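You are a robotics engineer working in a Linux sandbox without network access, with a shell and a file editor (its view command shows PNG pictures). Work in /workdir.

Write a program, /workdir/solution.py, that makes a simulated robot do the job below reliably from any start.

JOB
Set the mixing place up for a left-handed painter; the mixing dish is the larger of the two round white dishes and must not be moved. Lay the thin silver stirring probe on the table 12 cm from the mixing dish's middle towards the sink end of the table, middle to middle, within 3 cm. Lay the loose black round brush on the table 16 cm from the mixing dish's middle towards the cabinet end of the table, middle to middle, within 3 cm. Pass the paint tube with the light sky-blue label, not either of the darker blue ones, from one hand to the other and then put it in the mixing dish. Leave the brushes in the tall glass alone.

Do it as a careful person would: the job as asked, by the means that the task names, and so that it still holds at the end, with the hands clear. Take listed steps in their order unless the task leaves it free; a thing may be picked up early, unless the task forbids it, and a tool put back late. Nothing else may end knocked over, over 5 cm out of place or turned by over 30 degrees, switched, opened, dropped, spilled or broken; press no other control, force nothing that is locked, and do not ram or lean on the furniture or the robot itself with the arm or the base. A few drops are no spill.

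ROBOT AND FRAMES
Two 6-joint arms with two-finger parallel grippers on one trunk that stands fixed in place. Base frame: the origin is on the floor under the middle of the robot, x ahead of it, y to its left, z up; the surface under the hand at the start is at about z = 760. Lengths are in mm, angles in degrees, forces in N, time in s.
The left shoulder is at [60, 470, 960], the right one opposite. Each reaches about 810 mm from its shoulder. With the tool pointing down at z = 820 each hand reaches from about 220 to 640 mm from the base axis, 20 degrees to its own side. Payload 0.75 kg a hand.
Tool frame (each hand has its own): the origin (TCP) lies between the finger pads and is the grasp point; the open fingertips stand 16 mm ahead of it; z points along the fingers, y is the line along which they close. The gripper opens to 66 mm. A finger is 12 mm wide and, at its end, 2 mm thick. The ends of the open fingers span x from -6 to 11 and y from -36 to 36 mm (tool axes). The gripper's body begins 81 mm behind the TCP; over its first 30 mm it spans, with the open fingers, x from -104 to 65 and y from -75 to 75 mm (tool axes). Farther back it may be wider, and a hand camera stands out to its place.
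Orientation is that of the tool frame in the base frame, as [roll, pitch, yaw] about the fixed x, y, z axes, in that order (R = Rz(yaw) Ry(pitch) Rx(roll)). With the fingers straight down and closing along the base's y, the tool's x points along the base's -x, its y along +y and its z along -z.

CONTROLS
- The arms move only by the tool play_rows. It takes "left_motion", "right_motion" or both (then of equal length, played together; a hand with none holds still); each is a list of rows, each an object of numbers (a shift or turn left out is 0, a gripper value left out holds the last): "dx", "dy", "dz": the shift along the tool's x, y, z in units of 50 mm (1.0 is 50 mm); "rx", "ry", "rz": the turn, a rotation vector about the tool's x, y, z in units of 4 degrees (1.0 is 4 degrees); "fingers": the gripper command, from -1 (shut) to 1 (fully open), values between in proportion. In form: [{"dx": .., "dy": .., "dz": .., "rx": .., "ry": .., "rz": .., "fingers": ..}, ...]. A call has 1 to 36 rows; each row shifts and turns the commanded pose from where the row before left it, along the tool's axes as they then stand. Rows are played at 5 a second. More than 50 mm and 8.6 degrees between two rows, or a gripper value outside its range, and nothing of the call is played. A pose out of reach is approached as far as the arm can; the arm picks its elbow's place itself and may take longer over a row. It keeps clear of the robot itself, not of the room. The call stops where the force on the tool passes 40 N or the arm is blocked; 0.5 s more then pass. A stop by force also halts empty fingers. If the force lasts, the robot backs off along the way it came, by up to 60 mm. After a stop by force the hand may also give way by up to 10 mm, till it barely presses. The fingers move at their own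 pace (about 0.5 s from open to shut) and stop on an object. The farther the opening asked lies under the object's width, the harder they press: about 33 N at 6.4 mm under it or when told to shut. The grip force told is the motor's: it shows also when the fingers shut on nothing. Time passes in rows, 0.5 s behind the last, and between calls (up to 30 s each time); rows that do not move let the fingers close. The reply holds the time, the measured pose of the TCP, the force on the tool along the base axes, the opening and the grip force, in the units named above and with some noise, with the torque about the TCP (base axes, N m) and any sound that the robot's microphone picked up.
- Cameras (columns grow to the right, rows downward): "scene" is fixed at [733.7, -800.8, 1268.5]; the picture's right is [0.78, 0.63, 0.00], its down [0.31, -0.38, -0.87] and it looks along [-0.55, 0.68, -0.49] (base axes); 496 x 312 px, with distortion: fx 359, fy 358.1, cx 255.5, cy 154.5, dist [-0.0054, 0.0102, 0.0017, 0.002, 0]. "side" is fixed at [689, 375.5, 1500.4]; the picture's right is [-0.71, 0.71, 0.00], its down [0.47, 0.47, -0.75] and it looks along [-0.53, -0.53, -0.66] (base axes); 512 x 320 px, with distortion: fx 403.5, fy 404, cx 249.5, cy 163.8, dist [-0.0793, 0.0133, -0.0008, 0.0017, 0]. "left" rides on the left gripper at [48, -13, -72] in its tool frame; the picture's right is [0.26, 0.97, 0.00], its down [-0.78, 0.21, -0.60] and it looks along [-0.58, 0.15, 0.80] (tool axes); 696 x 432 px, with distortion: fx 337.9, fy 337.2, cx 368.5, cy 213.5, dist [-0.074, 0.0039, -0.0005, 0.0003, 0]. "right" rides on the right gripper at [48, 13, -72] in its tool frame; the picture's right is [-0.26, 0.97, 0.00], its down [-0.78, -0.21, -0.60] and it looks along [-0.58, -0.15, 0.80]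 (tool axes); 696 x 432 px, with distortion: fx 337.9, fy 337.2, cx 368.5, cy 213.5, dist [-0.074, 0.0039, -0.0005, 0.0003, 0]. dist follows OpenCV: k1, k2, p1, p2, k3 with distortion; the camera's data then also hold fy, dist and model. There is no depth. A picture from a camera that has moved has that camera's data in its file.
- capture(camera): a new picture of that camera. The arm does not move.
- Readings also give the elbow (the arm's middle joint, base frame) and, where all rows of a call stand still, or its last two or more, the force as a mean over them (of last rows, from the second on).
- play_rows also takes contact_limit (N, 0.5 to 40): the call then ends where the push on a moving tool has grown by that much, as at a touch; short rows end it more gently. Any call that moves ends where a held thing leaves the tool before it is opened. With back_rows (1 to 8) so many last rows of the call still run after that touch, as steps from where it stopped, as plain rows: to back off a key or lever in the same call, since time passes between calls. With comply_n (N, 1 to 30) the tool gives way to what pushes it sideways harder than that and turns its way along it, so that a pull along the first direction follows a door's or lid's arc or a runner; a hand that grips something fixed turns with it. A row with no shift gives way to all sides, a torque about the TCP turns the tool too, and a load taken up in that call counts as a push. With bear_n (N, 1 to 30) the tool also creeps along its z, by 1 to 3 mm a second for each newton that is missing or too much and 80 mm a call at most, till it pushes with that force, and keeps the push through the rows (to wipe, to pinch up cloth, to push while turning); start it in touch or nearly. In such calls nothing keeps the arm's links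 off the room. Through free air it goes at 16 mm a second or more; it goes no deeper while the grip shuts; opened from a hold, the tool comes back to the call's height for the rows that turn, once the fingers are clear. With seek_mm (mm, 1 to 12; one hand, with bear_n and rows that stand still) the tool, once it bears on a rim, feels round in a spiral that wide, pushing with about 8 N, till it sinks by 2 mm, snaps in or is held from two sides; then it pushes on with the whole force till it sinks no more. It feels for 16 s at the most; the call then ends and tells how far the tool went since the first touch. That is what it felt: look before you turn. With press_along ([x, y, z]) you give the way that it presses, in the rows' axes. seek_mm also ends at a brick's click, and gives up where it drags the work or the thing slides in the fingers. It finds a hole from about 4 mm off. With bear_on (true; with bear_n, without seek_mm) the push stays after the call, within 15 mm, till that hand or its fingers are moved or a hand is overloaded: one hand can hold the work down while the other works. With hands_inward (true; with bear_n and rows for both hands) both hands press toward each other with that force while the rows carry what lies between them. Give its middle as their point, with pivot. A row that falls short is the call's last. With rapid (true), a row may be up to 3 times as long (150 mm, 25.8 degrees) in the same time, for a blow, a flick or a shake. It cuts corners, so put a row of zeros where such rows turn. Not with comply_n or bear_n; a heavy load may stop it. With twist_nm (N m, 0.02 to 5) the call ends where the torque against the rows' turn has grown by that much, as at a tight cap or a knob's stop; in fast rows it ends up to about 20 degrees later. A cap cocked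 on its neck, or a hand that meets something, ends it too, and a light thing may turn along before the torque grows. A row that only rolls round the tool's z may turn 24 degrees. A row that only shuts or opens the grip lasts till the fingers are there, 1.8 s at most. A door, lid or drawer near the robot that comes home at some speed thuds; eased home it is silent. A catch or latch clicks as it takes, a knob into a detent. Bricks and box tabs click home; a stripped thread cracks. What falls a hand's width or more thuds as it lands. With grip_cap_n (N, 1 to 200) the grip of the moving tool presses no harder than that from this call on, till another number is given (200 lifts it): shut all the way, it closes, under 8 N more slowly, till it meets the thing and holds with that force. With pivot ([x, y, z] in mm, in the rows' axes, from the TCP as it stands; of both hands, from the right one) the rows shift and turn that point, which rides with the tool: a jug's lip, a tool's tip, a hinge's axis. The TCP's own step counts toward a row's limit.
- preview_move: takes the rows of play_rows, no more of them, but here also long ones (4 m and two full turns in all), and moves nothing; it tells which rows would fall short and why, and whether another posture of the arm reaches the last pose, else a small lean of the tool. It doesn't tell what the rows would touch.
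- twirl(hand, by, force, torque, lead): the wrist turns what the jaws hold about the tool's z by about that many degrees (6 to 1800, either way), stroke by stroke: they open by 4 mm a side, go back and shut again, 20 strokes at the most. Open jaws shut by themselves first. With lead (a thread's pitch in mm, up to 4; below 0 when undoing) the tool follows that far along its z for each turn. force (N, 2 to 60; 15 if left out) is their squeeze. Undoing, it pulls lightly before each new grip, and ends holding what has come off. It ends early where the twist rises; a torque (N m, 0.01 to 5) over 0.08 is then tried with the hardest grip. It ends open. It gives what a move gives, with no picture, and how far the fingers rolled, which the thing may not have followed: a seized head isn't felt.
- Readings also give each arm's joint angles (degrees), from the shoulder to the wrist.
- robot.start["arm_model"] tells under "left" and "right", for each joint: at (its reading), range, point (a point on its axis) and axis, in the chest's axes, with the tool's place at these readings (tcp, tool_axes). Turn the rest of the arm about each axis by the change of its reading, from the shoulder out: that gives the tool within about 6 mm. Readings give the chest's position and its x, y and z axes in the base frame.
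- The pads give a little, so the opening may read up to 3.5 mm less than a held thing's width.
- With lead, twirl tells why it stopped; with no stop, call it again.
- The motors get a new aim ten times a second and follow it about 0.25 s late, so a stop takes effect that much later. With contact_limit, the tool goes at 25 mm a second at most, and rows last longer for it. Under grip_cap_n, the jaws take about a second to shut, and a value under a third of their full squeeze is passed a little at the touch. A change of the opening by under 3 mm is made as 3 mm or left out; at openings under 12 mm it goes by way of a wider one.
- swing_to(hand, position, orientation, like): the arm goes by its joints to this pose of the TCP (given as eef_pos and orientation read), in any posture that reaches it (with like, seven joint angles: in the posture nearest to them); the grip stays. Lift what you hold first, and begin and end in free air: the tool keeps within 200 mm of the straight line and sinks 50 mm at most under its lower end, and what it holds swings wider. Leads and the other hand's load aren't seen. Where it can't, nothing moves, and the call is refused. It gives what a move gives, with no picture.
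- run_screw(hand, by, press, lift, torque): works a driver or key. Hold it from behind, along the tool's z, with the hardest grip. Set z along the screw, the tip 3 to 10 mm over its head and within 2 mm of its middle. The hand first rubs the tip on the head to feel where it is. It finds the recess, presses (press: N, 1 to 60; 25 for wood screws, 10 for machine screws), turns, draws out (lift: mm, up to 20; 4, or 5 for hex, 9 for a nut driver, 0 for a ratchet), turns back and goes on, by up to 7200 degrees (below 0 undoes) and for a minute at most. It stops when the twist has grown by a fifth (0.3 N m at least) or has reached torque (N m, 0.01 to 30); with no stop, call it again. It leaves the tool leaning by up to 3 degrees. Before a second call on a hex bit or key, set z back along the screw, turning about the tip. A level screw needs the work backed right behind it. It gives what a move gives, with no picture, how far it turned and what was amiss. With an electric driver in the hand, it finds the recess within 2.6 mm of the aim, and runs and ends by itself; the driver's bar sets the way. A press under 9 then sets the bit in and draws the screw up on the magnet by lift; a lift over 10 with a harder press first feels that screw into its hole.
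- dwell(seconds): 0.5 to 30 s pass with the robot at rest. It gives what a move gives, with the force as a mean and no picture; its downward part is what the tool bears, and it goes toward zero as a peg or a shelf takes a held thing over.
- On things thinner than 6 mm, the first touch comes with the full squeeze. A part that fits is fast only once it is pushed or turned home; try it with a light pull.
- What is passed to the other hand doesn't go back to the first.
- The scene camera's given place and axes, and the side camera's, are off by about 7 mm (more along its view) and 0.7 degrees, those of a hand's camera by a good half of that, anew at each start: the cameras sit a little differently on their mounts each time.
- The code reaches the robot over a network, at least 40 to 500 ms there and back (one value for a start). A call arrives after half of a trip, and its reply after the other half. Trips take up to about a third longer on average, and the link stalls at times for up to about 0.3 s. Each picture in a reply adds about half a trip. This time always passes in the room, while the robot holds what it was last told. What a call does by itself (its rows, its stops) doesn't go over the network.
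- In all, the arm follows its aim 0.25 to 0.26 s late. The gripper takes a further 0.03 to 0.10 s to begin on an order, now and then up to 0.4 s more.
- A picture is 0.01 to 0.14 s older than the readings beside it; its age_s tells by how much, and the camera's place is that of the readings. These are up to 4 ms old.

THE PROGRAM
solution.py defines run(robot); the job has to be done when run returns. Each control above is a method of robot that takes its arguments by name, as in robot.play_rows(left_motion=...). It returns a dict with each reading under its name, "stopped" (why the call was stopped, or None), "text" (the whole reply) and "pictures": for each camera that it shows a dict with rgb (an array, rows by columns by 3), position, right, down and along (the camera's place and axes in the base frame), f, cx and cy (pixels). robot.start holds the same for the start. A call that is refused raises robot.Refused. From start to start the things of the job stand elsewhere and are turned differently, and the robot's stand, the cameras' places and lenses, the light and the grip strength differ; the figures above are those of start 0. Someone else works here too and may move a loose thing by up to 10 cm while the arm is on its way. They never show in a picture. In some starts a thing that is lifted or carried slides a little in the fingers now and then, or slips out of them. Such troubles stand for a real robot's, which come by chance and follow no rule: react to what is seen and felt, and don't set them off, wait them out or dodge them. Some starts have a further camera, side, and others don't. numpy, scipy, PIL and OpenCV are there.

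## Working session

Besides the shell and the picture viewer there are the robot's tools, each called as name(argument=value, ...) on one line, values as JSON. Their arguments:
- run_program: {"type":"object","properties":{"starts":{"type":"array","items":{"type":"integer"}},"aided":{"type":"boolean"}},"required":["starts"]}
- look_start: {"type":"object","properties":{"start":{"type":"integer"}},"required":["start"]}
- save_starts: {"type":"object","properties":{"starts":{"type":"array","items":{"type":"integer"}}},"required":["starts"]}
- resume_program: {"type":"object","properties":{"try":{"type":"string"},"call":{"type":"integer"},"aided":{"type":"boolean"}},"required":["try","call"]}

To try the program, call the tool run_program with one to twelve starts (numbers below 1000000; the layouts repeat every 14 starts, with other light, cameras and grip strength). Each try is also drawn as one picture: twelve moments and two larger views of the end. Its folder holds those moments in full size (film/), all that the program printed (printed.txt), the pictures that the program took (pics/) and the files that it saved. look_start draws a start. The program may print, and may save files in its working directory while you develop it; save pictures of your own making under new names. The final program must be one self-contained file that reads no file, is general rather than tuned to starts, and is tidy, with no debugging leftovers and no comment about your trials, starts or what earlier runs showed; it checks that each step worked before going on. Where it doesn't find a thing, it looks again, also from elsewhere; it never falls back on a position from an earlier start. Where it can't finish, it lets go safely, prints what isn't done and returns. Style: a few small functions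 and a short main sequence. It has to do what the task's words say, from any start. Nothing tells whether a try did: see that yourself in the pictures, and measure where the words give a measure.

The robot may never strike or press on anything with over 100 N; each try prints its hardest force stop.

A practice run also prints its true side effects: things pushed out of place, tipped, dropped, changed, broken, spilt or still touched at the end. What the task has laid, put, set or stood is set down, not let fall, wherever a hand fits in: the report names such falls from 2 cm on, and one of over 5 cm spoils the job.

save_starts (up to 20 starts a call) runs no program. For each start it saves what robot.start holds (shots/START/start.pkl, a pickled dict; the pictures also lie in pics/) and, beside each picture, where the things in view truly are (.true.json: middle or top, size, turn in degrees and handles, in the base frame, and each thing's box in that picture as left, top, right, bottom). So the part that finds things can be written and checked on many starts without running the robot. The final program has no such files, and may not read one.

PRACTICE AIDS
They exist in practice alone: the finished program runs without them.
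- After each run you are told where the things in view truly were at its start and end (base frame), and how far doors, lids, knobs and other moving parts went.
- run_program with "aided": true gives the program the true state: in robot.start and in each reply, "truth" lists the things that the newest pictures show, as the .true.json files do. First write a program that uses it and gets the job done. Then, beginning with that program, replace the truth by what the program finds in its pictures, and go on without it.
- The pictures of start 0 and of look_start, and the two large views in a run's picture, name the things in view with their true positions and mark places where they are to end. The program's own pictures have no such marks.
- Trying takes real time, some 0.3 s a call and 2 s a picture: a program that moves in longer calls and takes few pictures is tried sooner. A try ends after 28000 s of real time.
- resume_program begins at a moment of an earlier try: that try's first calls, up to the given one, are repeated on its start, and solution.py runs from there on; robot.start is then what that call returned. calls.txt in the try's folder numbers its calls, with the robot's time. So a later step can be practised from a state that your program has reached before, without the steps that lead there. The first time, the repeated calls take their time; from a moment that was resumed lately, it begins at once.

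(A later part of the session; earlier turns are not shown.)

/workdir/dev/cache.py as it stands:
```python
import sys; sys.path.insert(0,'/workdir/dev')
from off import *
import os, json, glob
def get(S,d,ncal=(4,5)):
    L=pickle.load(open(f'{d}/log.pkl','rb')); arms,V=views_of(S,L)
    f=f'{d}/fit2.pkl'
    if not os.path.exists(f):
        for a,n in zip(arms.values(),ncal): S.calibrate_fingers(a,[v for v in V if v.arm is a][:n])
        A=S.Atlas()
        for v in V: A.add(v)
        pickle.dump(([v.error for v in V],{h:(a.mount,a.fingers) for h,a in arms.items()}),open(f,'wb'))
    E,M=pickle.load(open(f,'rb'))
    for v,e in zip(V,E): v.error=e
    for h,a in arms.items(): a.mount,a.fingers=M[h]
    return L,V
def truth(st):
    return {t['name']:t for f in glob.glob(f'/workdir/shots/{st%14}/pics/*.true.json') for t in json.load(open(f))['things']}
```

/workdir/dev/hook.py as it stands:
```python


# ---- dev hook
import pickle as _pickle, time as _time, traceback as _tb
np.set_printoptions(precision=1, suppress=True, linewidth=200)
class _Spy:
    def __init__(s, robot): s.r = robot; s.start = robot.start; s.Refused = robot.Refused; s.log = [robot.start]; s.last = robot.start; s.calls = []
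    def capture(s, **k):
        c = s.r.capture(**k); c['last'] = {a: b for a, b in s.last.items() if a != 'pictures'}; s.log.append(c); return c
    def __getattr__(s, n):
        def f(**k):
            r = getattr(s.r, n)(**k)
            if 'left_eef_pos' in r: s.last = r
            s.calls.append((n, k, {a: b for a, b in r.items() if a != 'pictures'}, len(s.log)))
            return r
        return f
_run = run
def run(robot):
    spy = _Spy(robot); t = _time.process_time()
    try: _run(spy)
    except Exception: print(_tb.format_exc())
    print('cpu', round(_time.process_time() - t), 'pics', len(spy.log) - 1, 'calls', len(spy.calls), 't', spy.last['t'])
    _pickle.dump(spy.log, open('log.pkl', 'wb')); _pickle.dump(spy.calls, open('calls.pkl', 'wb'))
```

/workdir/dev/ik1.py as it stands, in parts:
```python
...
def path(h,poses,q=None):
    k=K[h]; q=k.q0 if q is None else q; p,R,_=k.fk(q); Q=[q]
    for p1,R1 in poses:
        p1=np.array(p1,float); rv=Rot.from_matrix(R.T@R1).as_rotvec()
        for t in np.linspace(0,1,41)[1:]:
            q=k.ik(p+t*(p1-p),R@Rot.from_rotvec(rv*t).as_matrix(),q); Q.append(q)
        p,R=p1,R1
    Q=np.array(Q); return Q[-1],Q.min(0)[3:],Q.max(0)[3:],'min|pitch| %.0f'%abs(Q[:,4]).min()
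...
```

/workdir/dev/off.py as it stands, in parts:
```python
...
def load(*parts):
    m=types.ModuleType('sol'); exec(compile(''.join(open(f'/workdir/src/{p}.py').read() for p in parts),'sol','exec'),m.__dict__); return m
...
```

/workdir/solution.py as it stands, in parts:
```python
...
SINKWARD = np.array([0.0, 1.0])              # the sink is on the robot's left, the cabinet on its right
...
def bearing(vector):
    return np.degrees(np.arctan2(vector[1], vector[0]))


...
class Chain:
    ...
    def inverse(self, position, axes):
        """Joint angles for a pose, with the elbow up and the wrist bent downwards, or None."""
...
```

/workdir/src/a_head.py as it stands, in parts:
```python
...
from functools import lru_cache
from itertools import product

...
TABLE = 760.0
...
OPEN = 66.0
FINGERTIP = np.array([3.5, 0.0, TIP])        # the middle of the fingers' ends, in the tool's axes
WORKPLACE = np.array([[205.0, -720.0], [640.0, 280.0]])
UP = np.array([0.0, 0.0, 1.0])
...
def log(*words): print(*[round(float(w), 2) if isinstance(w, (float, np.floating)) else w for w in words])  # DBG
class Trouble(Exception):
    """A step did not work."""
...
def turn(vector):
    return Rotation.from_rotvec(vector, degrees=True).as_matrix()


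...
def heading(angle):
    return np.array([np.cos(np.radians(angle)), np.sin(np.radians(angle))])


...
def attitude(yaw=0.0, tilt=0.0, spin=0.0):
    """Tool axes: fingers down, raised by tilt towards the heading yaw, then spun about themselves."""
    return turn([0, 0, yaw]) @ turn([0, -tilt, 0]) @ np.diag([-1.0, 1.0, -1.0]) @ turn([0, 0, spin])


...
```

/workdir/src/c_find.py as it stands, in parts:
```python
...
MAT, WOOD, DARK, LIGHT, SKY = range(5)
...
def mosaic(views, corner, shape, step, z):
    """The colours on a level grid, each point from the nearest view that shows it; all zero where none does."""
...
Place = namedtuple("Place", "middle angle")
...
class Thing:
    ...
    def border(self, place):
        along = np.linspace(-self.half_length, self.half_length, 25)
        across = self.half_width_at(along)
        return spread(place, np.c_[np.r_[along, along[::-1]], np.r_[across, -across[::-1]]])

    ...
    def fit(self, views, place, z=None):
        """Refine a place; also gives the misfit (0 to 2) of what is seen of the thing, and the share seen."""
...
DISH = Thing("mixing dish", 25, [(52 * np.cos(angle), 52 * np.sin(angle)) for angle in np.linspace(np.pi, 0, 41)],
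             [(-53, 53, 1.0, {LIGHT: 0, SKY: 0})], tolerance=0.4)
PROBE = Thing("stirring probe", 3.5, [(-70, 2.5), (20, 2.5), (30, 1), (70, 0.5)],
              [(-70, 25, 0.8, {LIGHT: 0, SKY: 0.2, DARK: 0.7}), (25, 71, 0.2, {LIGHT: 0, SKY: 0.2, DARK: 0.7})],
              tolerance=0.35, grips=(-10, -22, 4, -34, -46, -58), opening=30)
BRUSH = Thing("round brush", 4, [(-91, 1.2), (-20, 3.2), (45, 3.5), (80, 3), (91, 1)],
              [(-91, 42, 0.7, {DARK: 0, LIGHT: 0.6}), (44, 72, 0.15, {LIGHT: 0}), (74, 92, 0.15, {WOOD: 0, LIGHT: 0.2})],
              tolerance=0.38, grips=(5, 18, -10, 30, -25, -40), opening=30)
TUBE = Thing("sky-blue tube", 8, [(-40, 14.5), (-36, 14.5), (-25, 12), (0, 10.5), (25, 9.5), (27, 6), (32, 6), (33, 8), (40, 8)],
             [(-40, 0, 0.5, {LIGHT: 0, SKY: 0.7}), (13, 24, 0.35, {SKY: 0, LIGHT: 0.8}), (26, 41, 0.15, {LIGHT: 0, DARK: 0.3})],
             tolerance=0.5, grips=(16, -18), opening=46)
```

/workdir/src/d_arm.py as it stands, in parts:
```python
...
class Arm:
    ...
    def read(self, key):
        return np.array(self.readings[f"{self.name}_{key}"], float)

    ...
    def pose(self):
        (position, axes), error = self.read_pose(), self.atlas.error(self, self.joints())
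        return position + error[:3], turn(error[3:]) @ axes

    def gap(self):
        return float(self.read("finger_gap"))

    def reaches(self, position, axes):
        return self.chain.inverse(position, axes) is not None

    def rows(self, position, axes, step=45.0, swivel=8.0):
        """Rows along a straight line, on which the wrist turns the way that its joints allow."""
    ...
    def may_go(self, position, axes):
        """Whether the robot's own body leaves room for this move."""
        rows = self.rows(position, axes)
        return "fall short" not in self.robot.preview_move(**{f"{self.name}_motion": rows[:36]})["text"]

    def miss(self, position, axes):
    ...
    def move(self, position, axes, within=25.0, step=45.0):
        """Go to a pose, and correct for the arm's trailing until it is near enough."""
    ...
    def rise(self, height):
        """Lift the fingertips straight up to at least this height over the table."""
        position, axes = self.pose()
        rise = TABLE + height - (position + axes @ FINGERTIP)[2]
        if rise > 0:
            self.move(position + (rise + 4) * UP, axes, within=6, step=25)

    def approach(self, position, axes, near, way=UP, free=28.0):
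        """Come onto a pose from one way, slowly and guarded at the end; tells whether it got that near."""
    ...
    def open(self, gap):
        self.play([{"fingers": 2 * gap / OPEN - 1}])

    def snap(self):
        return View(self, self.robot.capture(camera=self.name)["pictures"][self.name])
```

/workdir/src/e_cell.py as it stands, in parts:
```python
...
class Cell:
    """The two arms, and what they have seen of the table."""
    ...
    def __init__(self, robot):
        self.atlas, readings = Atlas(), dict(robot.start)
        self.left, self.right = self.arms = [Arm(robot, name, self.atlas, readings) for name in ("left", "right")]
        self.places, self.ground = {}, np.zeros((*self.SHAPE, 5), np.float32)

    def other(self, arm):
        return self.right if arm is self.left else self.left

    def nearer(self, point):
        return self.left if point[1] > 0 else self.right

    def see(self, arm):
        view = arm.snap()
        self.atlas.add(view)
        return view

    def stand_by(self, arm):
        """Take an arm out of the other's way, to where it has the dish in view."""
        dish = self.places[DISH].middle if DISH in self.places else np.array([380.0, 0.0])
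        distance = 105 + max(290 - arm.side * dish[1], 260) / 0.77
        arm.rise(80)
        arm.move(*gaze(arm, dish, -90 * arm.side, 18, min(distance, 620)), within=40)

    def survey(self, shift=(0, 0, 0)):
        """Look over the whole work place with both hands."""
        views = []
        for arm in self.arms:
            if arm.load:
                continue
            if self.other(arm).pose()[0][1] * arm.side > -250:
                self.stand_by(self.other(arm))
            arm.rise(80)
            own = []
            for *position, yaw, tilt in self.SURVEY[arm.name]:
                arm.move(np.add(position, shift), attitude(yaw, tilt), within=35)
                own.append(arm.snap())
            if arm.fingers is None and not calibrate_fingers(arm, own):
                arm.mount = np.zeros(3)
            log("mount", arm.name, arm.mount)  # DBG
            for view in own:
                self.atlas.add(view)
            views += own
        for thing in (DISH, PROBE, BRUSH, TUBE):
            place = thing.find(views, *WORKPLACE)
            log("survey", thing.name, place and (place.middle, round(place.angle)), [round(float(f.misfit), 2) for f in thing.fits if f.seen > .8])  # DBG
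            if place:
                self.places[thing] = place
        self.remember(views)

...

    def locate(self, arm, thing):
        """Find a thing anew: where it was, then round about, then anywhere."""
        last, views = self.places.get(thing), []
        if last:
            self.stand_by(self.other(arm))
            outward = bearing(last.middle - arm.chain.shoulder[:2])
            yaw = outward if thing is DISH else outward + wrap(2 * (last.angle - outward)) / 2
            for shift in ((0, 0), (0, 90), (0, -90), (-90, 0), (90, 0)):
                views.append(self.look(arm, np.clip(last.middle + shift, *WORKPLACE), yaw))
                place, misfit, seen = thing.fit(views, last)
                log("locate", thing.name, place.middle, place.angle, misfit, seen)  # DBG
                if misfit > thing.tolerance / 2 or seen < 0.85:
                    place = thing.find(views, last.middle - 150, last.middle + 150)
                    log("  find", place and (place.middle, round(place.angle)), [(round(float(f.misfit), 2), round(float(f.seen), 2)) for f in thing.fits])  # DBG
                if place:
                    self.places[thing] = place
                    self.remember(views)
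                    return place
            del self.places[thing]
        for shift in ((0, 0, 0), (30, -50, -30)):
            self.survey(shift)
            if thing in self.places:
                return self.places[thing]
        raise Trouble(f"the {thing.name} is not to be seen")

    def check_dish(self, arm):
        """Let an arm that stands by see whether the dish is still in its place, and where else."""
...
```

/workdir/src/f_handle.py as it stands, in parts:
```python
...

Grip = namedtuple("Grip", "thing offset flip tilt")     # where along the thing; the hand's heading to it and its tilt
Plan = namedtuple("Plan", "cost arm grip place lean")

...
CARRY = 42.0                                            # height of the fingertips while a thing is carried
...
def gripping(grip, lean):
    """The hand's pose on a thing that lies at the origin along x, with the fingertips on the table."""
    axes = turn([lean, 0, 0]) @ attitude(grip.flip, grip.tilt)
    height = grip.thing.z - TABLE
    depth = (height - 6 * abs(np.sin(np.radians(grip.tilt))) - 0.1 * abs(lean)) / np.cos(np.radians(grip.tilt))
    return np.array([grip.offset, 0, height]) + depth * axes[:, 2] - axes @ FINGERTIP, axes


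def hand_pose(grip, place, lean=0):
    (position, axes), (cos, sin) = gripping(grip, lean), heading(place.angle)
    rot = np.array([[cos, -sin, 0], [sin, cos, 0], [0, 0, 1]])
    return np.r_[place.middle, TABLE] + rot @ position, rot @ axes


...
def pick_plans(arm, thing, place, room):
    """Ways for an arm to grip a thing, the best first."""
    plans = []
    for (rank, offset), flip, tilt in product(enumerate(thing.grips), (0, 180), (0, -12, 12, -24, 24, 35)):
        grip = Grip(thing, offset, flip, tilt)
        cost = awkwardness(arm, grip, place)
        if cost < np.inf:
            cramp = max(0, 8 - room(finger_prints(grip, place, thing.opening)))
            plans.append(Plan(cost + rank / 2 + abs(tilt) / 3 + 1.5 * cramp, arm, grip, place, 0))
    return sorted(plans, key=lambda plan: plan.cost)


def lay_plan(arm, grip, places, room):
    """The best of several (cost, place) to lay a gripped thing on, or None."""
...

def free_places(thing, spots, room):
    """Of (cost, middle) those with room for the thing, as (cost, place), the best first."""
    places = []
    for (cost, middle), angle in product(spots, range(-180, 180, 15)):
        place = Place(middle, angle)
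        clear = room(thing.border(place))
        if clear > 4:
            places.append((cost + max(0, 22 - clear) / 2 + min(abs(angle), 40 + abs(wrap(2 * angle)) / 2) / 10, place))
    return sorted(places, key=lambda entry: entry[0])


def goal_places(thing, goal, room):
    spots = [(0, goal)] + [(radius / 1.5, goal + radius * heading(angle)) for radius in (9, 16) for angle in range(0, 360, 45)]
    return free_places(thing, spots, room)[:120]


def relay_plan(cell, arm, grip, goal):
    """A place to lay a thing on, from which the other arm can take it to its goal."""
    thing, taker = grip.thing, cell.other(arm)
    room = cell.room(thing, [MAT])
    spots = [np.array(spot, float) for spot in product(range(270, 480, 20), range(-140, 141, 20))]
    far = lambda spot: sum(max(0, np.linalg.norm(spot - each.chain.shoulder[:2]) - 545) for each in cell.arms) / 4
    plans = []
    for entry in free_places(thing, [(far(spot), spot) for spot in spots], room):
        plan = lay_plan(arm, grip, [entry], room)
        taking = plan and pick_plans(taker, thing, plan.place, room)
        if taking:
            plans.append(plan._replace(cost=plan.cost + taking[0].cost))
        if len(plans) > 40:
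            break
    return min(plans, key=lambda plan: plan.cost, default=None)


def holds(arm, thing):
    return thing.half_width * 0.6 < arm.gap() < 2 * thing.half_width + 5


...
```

```bash
cd /workdir && python - <<'E'
import pickle
C=pickle.load(open('runs/009_start28/calls.pkl','rb'))
print(C[27][2])
print(C[31][2]['text'])
E
cat > /tmp/edit.py <<'E'
import re
p='/workdir/src/f_handle.py'
s=open(p).read()
head=s[:s.index('def holds(')]
head=head.replace('''Grip = namedtuple("Grip", "thing offset flip tilt")     # where along the thing; the hand's heading to it and its tilt
''','''# A grip: where along the thing, the hand's heading to it, its tilt, and how much deeper than a table allows.
Grip = namedtuple("Grip", "thing offset flip tilt depth", defaults=[0])
''')
head=head.replace('''    """The hand's pose on a thing that lies at the origin along x, with the fingertips on the table."""
    axes = turn([lean, 0, 0]) @ attitude(grip.flip, grip.tilt)
    height = grip.thing.z - TABLE
    depth = (height - 6 * abs(np.sin(np.radians(grip.tilt))) - 0.1 * abs(lean)) / np.cos(np.radians(grip.tilt))
    return np.array([grip.offset, 0, height]) + depth * axes[:, 2] - axes @ FINGERTIP, axes
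''','''    """The hand's pose on a thing that lies along x with its middle at the origin."""
    axes, tilt = turn([lean, 0, 0]) @ attitude(grip.flip, grip.tilt), np.radians(grip.tilt)
    depth = grip.depth + (grip.thing.z - TABLE - 6 * abs(np.sin(tilt)) - 0.1 * abs(lean)) / np.cos(tilt)
    return np.array([grip.offset, 0, 0]) + depth * axes[:, 2] - axes @ FINGERTIP, axes
''')
head=head.replace("return np.r_[place.middle, TABLE] + rot @ position","return np.r_[place.middle, grip.thing.z] + rot @ position")
head=head.replace('''def relay_plan(cell, arm, grip, goal):
    """A place to lay a thing on, from which the other arm can take it to its goal."""
    thing, taker = grip.thing, cell.other(arm)
''','''def relay_plan(cell, arm):
    """A place for an arm's load where the other arm can take it."""
    grip, thing, taker = arm.load, arm.load.thing, cell.other(arm)
''')
head=head.replace('''def free_places(thing, spots, room):''','''def free_places(thing, spots, room):''')
tail='''def aside_plan(cell, arm):
    """A place nearby for an arm's load, off the rods' goals."""
    thing, below = arm.load.thing, arm.pose()[0][:2]
    room = cell.room(thing, [MAT])
    spots = [(radius / 25, below + radius * heading(angle)) for radius in (30, 70, 110, 150) for angle in range(0, 360, 30)]
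    spots = [(cost, spot) for cost, spot in spots
             if spot[0] > 270 and all(np.linalg.norm(spot - cell.goal(rod)) > 75 for rod in GOALS)]
    return lay_plan(arm, arm.load, free_places(thing, spots, room)[:200], room)


def holds(arm, thing):
    return 1.5 < arm.gap() < 2 * thing.half_width + 5


def check_load(arm):
    log("gap", arm.name, arm.gap())  # DBG
    if not holds(arm, arm.load.thing):
        raise Trouble(f"the {arm.load.thing.name} slipped out")


def pick(cell, plan):
    """Grip a thing, after a last look from just above it, and lift it."""
    arm, grip, thing = plan.arm, plan.grip, plan.grip.thing
    log("pick", arm.name, thing.name, grip[1:], plan.cost)  # DBG
    position, axes = hand_pose(grip, plan.place)
    arm.move(position + 80 * UP, axes)
    arm.move(position + 45 * UP, axes, within=8)
    place, misfit, seen = thing.fit([cell.see(arm)], plan.place)
    log("close", place.middle - plan.place.middle, place.angle - plan.place.angle, misfit, seen)  # DBG
    drift, ahead = place.middle - plan.place.middle, heading(place.angle)
    if misfit > thing.tolerance + 0.1 or seen < 0.3 or np.linalg.norm(drift) > 15:
        raise Trouble(f"the {thing.name} is no longer where it was")
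    position, axes = hand_pose(grip, Place(place.middle - (drift @ ahead) * ahead, place.angle))
    arm.open(thing.opening)
    if not arm.approach(position + (2 if thing is TUBE else -1.5) * UP, axes, near=5.5):
        raise Trouble(f"something is in the way of the fingers at the {thing.name}")
    arm.open(0)
    log("gap", arm.gap(), arm.read("finger_force"))  # DBG
    if not holds(arm, thing):
        raise Trouble(f"the fingers missed the {thing.name}")
    arm.load = grip
    arm.rise(CARRY)
    arm.snap()  # DBG
    check_load(arm)


def fetch(cell, thing, suits=lambda plan: True):
    """Pick a thing up, if possible in a way that suits what follows; gives the arm that holds it."""
    room = cell.room(thing, [MAT, WOOD])
    plans = [plan for arm in cell.arms for plan in pick_plans(arm, thing, cell.places[thing], room)[:24]]
    for plan in sorted(plans, key=lambda plan: plan.cost + 40 * (not suits(plan))):
        cell.stand_by(cell.other(plan.arm))
        if plan.arm.may_go(*hand_pose(plan.grip, plan.place)):
            pick(cell, plan)
            return plan.arm
    raise Trouble(f"the {thing.name} is out of reach")


def carry(plan):
    """Bring the load to just above its place."""
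    position, axes = hand_pose(plan.grip, plan.place, plan.lean)
    log("carry", plan.arm.name, plan.place.middle, plan.place.angle, plan.lean, plan.cost)  # DBG
    plan.arm.rise(CARRY)
    plan.arm.move(position + (CARRY + 3) * UP, axes, within=10, step=35)
    plan.arm.snap()  # DBG
    check_load(plan.arm)


def release(arm):
    arm.open(min(arm.gap() + 12, OPEN))
    arm.load = None
    arm.rise(CARRY)
    arm.open(OPEN)


def set_down(cell, plan, height=2):
    arm, thing = plan.arm, plan.grip.thing
    position, axes = hand_pose(plan.grip, plan.place, plan.lean)
    if not arm.approach(position + height * UP, axes, near=8):
        raise Trouble(f"something lies where the {thing.name} should go")
    cell.places[thing] = plan.place
    release(arm)


def deliver(cell, planner, height=2):
    """Carry a load to a place that depends on the dish's, and set it down once the dish is seen to be still there."""
    for _ in range(3):
        plan = planner()
        if not plan:
            raise Trouble("there is no free place in reach")
        carry(plan)
        if cell.check_dish(cell.other(plan.arm)):
            return set_down(cell, plan, height)
    raise Trouble("the mixing dish is not to be seen")


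def recover(cell):
    """After a mishap: lay down what is still held, open the hands and lift them."""
    for arm in cell.arms:
        if arm.load and holds(arm, arm.load.thing):
            plan = aside_plan(cell, arm)
            if plan:
                carry(plan)
                set_down(cell, plan)
        if arm.load:
            cell.places[arm.load.thing] = Place(np.clip(arm.pose()[0][:2], *WORKPLACE), 0.0)
        if arm.gap() < OPEN - 3:
            release(arm)
'''
open(p,'w').write(head+tail)
E
cp -r src /tmp/src_ctx2 && python /tmp/edit.py
```

```text
{'stopped': None, 'text': 'every row is in reach', 'every row is in reach': ''}
t: 66.3
left_eef_pos: [353.8, 11.6, 944.8]
left_orientation: [-176.0, -71.9, -95.2]
left_ft_force: [-8.0, 6.3, 3.5]
left_mean force: [-7.89, 7.3, 3.65]
left_wrist_torque: [-0.19, 0.19, 0.02]
left_finger_gap: 23.1
left_finger_force: 33.0
left_joint angles: [42.1, 24.4, 0.0, 107.8, 105.0, 47.8, 47.4]
left_elbow: [192.0, 349.8, 1208.1]
right_eef_pos: [362.5, -15.0, 899.9]
right_orientation: [-170.8, -75.7, 76.2]
right_ft_force: [0.0, -2.4, 3.1]
right_mean force: [0.09, -1.7, 3.78]
right_wrist_torque: [-0.06, -0.07, -0.06]
right_finger_gap: 18.4
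right_finger_force: 33.4
right_joint angles: [42.3, 31.1, 0.0, 111.3, 121.6, 51.4, 34.7]
right_elbow: [211.9, -330.9, 1186.0]
left joints allow a turn about the tool's z of: [220.0, -120.0]
chest position: [0.1, 0.1, 959.9]
chest axes: [[1.0, 0.0, 0.0], [0.0, 1.0, 0.0], [0.0, 0.0, 1.0]]
```

```bash
cd /workdir && cat > /tmp/edit.py <<'E'
p='/workdir/src/f_handle.py'
s=open(p).read()
s=s.replace('Plan = namedtuple("Plan", "cost arm grip place lean")','Plan = namedtuple("Plan", "cost arm grip place lean height", defaults=[0, 2])')
s=s.replace("arm, grip, place, 0))","arm, grip, place))")
a=s.index('def aside_plan'); b=s.index('def holds')
s=s[:a]+'''def aside_plan(cell, arm):
    """A place nearby for an arm's load, off the rods' goals."""
    thing, below = arm.load.thing, arm.pose()[0][:2]
    room = cell.room(thing, [MAT])
    spots = [np.array(spot, float) for spot in product(range(280, 500, 30), range(-600, 160, 30))]
    spots = [(np.linalg.norm(spot - below) / 20, spot) for spot in spots
             if all(np.linalg.norm(spot - cell.goal(rod)) > 75 for rod in GOALS)]
    return lay_plan(arm, arm.load, free_places(thing, spots, room)[:400], room)


'''+s[b:]
a=s.index('def carry(')
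s=s[:a]+'''def carry(plan):
    """Bring the load to just above its place."""
    if not plan:
        raise Trouble("there is no free place in reach")
    position, axes = hand_pose(plan.grip, plan.place, plan.lean)
    log("carry", plan.arm.name, plan.place.middle, plan.place.angle, plan.lean, plan.cost)  # DBG
    plan.arm.rise(CARRY)
    plan.arm.move(position + (plan.height + CARRY) * UP, axes, within=10, step=35)
    plan.arm.snap()  # DBG
    check_load(plan.arm)


def lower(plan):
    """Lower the load onto its place; tells whether it got there."""
    position, axes = hand_pose(plan.grip, plan.place, plan.lean)
    return plan.arm.approach(position + plan.height * UP, axes, near=8)


def release(cell, arm, place):
    arm.open(min(arm.gap() + 12, OPEN))
    if arm.load:
        cell.places[arm.load.thing], arm.load = place, None
    arm.rise(CARRY)
    arm.open(OPEN)


def deliver(cell, planner):
    """Carry a load to a place that depends on the dish's, and set it down if the dish is still seen there."""
    for _ in range(3):
        plan = planner()
        carry(plan)
        if cell.check_dish(cell.other(plan.arm)):
            if not lower(plan):
                raise Trouble(f"something lies where the {plan.grip.thing.name} should go")
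            return release(cell, plan.arm, plan.place)
    raise Trouble("the mixing dish is not to be seen")


def empty_hands(cell):
    """Lay aside whatever is held, and open and lift the hands."""
    for arm in cell.arms:
        if arm.load and holds(arm, arm.load.thing):
            cell.stand_by(cell.other(arm))
            plan = aside_plan(cell, arm)
            carry(plan)
            lower(plan)
            release(cell, arm, plan.place)
        elif arm.gap() < OPEN - 3:
            release(cell, arm, Place(np.clip(arm.pose()[0][:2], *WORKPLACE), 0.0))


'''
open(p,'w').write(s)

p='/workdir/src/e_cell.py'
s=open(p).read()
s=s.replace('''    def see(self, arm):''','''    def goal(self, rod):
        return self.places[DISH].middle + GOALS[rod] * SINKWARD

    def see(self, arm):''')
s=s.replace('''    def locate(self, arm, thing):
        """Find a thing anew: where it was, then round about, then anywhere."""
        last, views = self.places.get(thing), []
        if last:
''','''    def locate(self, thing):
        """Find a thing anew: where it was, then round about, then anywhere."""
        last, views = self.places.get(thing), []
        if last:
            arm = self.nearer(last.middle)
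''')
s=s.replace('''        for arm in self.arms:
            if arm.load:
                continue
''','''        for arm in self.arms:
''')
s=s.replace('''        self.places, self.ground = {}, np.zeros((*self.SHAPE, 5), np.float32)
''','''        self.places, self.ground = {}, np.zeros((*self.SHAPE, 5), np.float32)
        self.receiver = None        # the arm that the tube has been passed to
''')
open(p,'w').write(s)

p='/workdir/src/c_find.py'
s=open(p).read()
s=s.replace('''tolerance=0.5, grips=(16, -18), opening=46)
''','''tolerance=0.5, grips=(16, -18), opening=46)
GOALS = {PROBE: 120, BRUSH: -160}       # from the dish's middle towards the sink
''')
open(p,'w').write(s)

p='/workdir/src/d_arm.py'
s=open(p).read()
s=s.replace('''        rows = self.rows(position, axes)
        return "fall short" not in self.robot.preview_move(**{f"{self.name}_motion": rows[:36]})["text"]
''','''        reply = self.robot.preview_move(**{f"{self.name}_motion": self.rows(position, axes, swivel=12)})
        if "every row is in reach" not in reply["text"]: log("preview", position, reply["text"])  # DBG
        return "every row is in reach" in reply["text"]
''')
open(p,'w').write(s)
E
python /tmp/edit.py
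cat > src/g_job.py <<'E'
# ---------------------------------------------------------------- the two rods

def rod_is_laid(cell, rod):
    miss = cell.locate(rod).middle - cell.goal(rod)
    log("== rod", rod.name, miss)  # DBG
    return np.linalg.norm(miss) < 20


def move_rod(cell, rod):
    """Lay a rod at its goal, or else where the other arm can take it there."""
    for thing in set(cell.places) - {DISH, rod}:
        if np.linalg.norm(thing.border(cell.places[thing]) - cell.goal(rod), axis=1).min() < 16:
            cell.locate(thing)
            fetch(cell, thing)
            return empty_hands(cell)

    def goal_plan(arm, grip):
        room = cell.room(rod, [MAT])
        return lay_plan(arm, grip, goal_places(rod, cell.goal(rod), room), room)

    goals, room = goal_places(rod, cell.goal(rod), cell.room(rod, [MAT]))[::3], cell.room(rod, [MAT])
    arm = fetch(cell, rod, lambda plan: lay_plan(plan.arm, plan.grip, goals, room))
    deliver(cell, lambda: goal_plan(arm, arm.load) or relay_plan(cell, arm))


# ---------------------------------------------------------------- the tube

Meeting = namedtuple("Meeting", "giving take turned")

OVER = turn([180, 0, 0])                    # the second hand takes the tube from its other side


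def on_frame(grip, middle, frame):
    """The hand's pose on a thing with this middle and these axes."""
    position, axes = gripping(grip, 0)
    return middle + frame @ position, frame @ axes


def held_frame(arm):
    """The middle and the axes of an arm's load."""
    (position, axes), (offset, turned) = arm.pose(), gripping(arm.load, 0)
    frame = axes @ turned.T
    return position - frame @ offset, frame


def backed(pose, distance):
    return pose[0] - distance * pose[1][:, 2], pose[1]


def dish_plan(cell, arm, grip):
    """How an arm lays the tube in the dish, pointing away from its shoulder if it can, or None."""
    dish = cell.places[DISH].middle
    outward = bearing(dish - arm.chain.shoulder[:2]) - grip.flip
    places = [(abs(skew) / 20, Place(dish, outward + skew)) for skew in range(-180, 180, 30)]
    plan = lay_plan(arm, grip, places, lambda points: np.inf)
    return plan and plan._replace(height=15)


def meeting(cell, giver, grip):
    """Poses for passing the tube, upright over free table and with the hands facing each other, or None."""
    taker, free = cell.other(giver), -np.sign(grip.offset)
    takes = [Grip(TUBE, sum(TUBE.grips) - grip.offset, 180 if free > 0 else 0, tilt, 6) for tilt in (25, 32, 39, 46)]
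    plans = [plan for plan in (dish_plan(cell, taker, take) for take in takes) if plan]
    if not plans:
        return None
    take, room = min(plans, key=lambda plan: plan.cost + plan.grip.tilt / 10).grip, cell.room(TUBE, [MAT])
    cost = lambda x, y, yaw, incline: (
        max(0, 60 - room(np.array([[x, y]]))) / 5 + max(0, 120 - np.linalg.norm((x, y) - cell.places[DISH].middle)) / 10
        + abs(x - 370) / 50 + abs(yaw) / 10 + abs(incline - take.tilt / 2) / 10)
    ways = product(range(290, 491, 40), (-50, -90), (0, -20, 20), (0, 12, 24, 36))
    for x, y, yaw, incline in sorted(ways, key=lambda way: cost(*way)):
        _, top, up = (turn([0, 0, yaw]) @ turn([giver.side * incline, 0, 0]) * [1, giver.side, free]).T
        middle, frame = np.array([x, y, TABLE + 165]), np.column_stack([up, np.cross(top, up), top])
        giving, taking = on_frame(grip, middle, frame), on_frame(take, middle, frame @ OVER)
        position, axes = hand_pose(take, Place(middle[:2], bearing(middle - taker.chain.shoulder) - take.flip))
        poses = [(giver, giving), (giver, backed(giving, 70)), (taker, taking), (taker, backed(taking, 110)),
                 (taker, (position + 100 * UP, axes))]
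        if all(arm.reaches(*pose) and pose[1][2, 2] < 0.05 for arm, pose in poses):
            log("meeting", x, y, yaw, incline, take.tilt, grip[1:]) if giver.load else 0  # DBG
            return Meeting(giving, take, poses[-1][1])
    return None


def hand_over(cell, giver, meet):
    """Pass the tube to the other hand."""
    taker = leaving = cell.other(giver)
    giver.rise(120)
    giver.move(*meet.giving, within=4)
    cell.see(giver)
    check_load(giver)
    middle, frame = held_frame(giver)
    log("held", middle, frame[:, 0])  # DBG
    position, axes = taking = on_frame(meet.take, middle, frame @ OVER)
    try:
        for distance, within in ((110, 25), (60, 5)):
            taker.move(*backed(taking, distance), within)
            cell.see(taker)
        taker.approach(position, axes, near=3, way=-axes[:, 2])
        taker.snap()  # DBG
        taker.open(0)
        if not holds(taker, TUBE):
            raise Trouble("the second hand missed the tube")
        leaving, giver.load, taker.load, cell.receiver = giver, None, meet.take, taker
    finally:
        leaving.open(OPEN)
        leaving.move(*backed(leaving.pose(), 70), within=15, step=20)
        cell.stand_by(leaving)
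    check_load(taker)
    taker.move(*meet.turned)
    cell.see(taker)
    check_load(taker)


def tube_is_in_dish(cell, tube):
    """Whether the tube has been passed, and its sky-blue band shows inside the dish."""
    if cell.receiver:
        dish = cell.locate(DISH).middle
        sky = mosaic(cell.atlas.views[-1:], dish - 45, (91, 91), 1.0, TABLE + 20)[..., SKY]
        area = sky[np.hypot(*(np.indices(sky.shape) - 45)) < 42].sum()
        log("== tube sky", area)  # DBG
        return area > 60
    return False


def move_tube(cell, tube):
    """Pick the tube up, pass it to the other hand unless that is done, and lay it in the dish."""
    cell.locate(tube)
    direct = lambda arm, grip: arm is cell.receiver and dish_plan(cell, arm, grip)
    again = any(direct(plan.arm, plan.grip) for arm in cell.arms
                for plan in pick_plans(arm, tube, cell.places[tube], lambda points: np.inf))
    arm = fetch(cell, tube, lambda plan: direct(plan.arm, plan.grip) if again else meeting(cell, plan.arm, plan.grip))
    if not direct(arm, arm.load):
        meet = meeting(cell, arm, arm.load)
        if not meet:
            return deliver(cell, lambda: relay_plan(cell, arm))
        hand_over(cell, arm, meet)
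    deliver(cell, lambda: dish_plan(cell, cell.receiver, cell.receiver.load))


# ---------------------------------------------------------------- the job

STEPS = [(PROBE, rod_is_laid, move_rod), (BRUSH, rod_is_laid, move_rod), (TUBE, tube_is_in_dish, move_tube)]
GOES = 8


def work_on(cell, thing, is_done, move):
    """Move a thing until it is seen to be in place; gives the number of goes that took, or GOES if it failed."""
    for go in range(GOES):
        try:
            empty_hands(cell)
            if DISH not in cell.places:
                cell.locate(DISH)
            if is_done(cell, thing):
                return go
            move(cell, thing)
        except (Trouble, cell.robot.Refused) as trouble:
            print(f"{thing.name}: {trouble}")
    return GOES


def run(robot):
    cell = Cell(robot)
    for _ in range(3):
        goes = [work_on(cell, *step) for step in STEPS]
        log("goes", goes)  # DBG
        if not any(goes):
            break
    empty_hands(cell)
    for arm in cell.arms:
        cell.stand_by(arm)
    undone = [thing.name for (thing, _, _), count in zip(STEPS, goes) if count == GOES]
    print("Not in place: " + ", ".join(undone) if undone else "The mixing place is set up.")
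E
sed -i 's/        self.atlas, readings = Atlas(), dict(robot.start)/        self.robot, self.atlas, readings = robot, Atlas(), dict(robot.start)/' src/e_cell.py
cat > build.sh <<'E'
#!/bin/bash
# usage: build.sh [final|dev|<file>]
cd /workdir
case "$1" in
 final) cat src/*.py | grep -v '# DBG$' > solution.py;;
 dev) cat src/*.py dev/hook.py > solution.py;;
 *) cat src/*.py "$1" dev/hook.py > solution.py;;
esac
python -c "import ast;ast.parse(open('solution.py').read())"
E
cat > dev/t7.py <<'E'
import sys; sys.path.insert(0,'/workdir/dev')
from cache import *
S=load('a_head','b_view','c_find','d_arm','e_cell','f_handle','g_job')
class R: pass
for st in range(14):
    r=R(); r.start=pickle.load(open(f'shots/{st}/start.pkl','rb')); c=S.Cell(r); T=truth(st)
    c.ground[...,0]=1
    d=np.array(T['mixing dish']['centre'][:2]); c.places[S.DISH]=S.Place(d,0)
    c.places[S.PROBE]=S.Place(d+[0,120],0); c.places[S.BRUSH]=S.Place(d+[0,-160],0)
    t=T['cerulean blue tube']; pl=c.places[S.TUBE]=S.Place(np.array(t['centre'][:2]),t['yaw']+90)
    t0=time.time(); plans=S.pick_plans(c.right,S.TUBE,pl,c.room(S.TUBE,[0,1]))[:24]
    ms=[S.meeting(c,c.right,p.grip) for p in plans]
    print(st,d,len(plans),''.join('+' if m else '-' for m in ms),round(time.time()-t0,1),plans[0].grip[1:],end=' ')
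    c.right.load=1
    p=next((p for p,m in zip(plans,ms) if m),None)
    if p: m=S.meeting(c,c.right,p.grip); print('     ',c.right.chain.inverse(*m.giving), S.dish_plan(c,c.left,m.take).cost)
E
python dev/t7.py
```

```text
0 [326. -37.] 24 +++++++++++++++++-+++++- 4.1 (16, 0, 0, 0) meeting 450 -50 0 12 25 (16, 0, 0, 0)
      [ 28.6  37.9  96.9 102.   61.4  45.2] 0.0
1 [429. -56.] 12 ++++++++++-+ 1.9 (16, 180, 0, 0) meeting 290 -50 0 12 25 (16, 180, 0, 0)
      [  42.9   21.7  128.7  123.6   59.3 -155.2] 0.0
2 [321.   8.] 24 +++++++++++++++++-++++-+ 3.8 (16, 0, 0, 0) meeting 410 -90 0 12 25 (16, 0, 0, 0)
      [ 26.3  31.2 110.9 103.7  64.6  37.5] 0.0
3 [416. -44.] 24 +++++++++++++++++++++--+ 3.6 (16, 0, 0, 0) meeting 290 -50 0 12 25 (16, 0, 0, 0)
      [ 42.8  22.9 128.8 124.2  60.2  23.5] 0.0
4 [476.  36.] 24 ++++++++++++++++++++-++- 3.6 (16, 180, 0, 0) meeting 370 -50 0 12 25 (16, 180, 0, 0)
      [  34.7   28.5  114.4  111.5   59.8 -145. ] 0.0
5 [411. -99.] 24 +++++++++++++++++++++--+ 3.6 (16, 0, 0, 0) meeting 290 -50 0 12 32 (16, 0, 0, 0)
      [ 42.7  22.8 128.9 124.1  60.2  23.5] 0.0
6 [365.  30.] 24 +++++++++++++++++-++++-+ 3.5 (16, 0, 0, 0) meeting 490 -50 0 12 25 (16, 0, 0, 0)
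      [26.3 42.9 86.5 97.5 62.2 51.6] 0.0
7 [464. -80.] 24 ++++++++++++++++++++++++ 1.4 (16, 180, 0, 0) meeting 330 -50 0 24 39 (16, 180, 0, 0)
      [  39.8   19.   119.8  103.8   46.2 -135.6] 0.0
8 [374.  24.] 24 ++++++++++++++++++++-++- 3.5 (16, 180, 0, 0) meeting 490 -50 0 12 25 (16, 180, 0, 0)
      [  26.5   42.1   86.3   97.    61.9 -127.4] 0.0
9 [371. -80.] 12 ++++++++++-+ 1.8 (16, 180, 0, 0) meeting 490 -50 0 12 25 (16, 180, 0, 0)
      [  26.5   42.1   86.3   97.    61.9 -127.4] 0.0
10 [315.  18.] 24 +++++++++++++++++++++-+- 3.6 (16, 180, 0, 0) meeting 410 -50 0 12 25 (16, 180, 0, 0)
      [  31.5   32.6  105.9  106.3   60.4 -139.5] 0.0
11 [435.  69.] 24 +++++++++++++++++++++-+- 3.5 (16, 0, 0, 0) meeting 290 -50 0 12 25 (16, 0, 0, 0)
      [ 42.8  22.8 128.9 124.2  60.2  23.6] 0.0
12 [418.  53.] 12 ++++++++++-+ 1.9 (16, 180, 0, 0) meeting 290 -50 0 12 25 (16, 180, 0, 0)
      [  42.9   21.7  128.7  123.6   59.3 -155.2] 0.0
13 [468.  -2.] 24 +++++++++++++++++-+++++- 4.2 (16, 0, 0, 0) meeting 370 -90 0 12 25 (16, 0, 0, 0)
      [ 29.1  27.2 119.5 108.4  64.2  32.1] 0.0
```

```bash
cd /workdir && python - <<'E'
p='/workdir/src/f_handle.py'
s=open(p).read()
a=s.index('def fetch('); b=s.index('def carry(')
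s=s[:a]+'''def fetch(cell, thing, suits=lambda plan: True):
    """Pick a thing up, if possible in a way that suits what follows; gives the arm that holds it."""
    room = cell.room(thing, [MAT, WOOD])
    plans = sorted((plan for arm in cell.arms for plan in pick_plans(arm, thing, cell.places[thing], room)[:24]),
                   key=lambda plan: plan.cost)
    for plan in chain(filter(suits, plans), plans):
        cell.stand_by(cell.other(plan.arm))
        if plan.arm.may_go(*hand_pose(plan.grip, plan.place)):
            pick(cell, plan)
            return plan.arm
    raise Trouble(f"the {thing.name} is out of reach")


'''+s[b:]
open(p,'w').write(s)
E
sed -i 's/from itertools import product/from itertools import chain, product/' src/a_head.py && grep -n "chain" src/*.py | grep -v "\.chain" ; ./build.sh dev
```

```text
src/a_head.py:9:from itertools import chain, product
src/f_handle.py:147:    for plan in chain(filter(suits, plans), plans):
```

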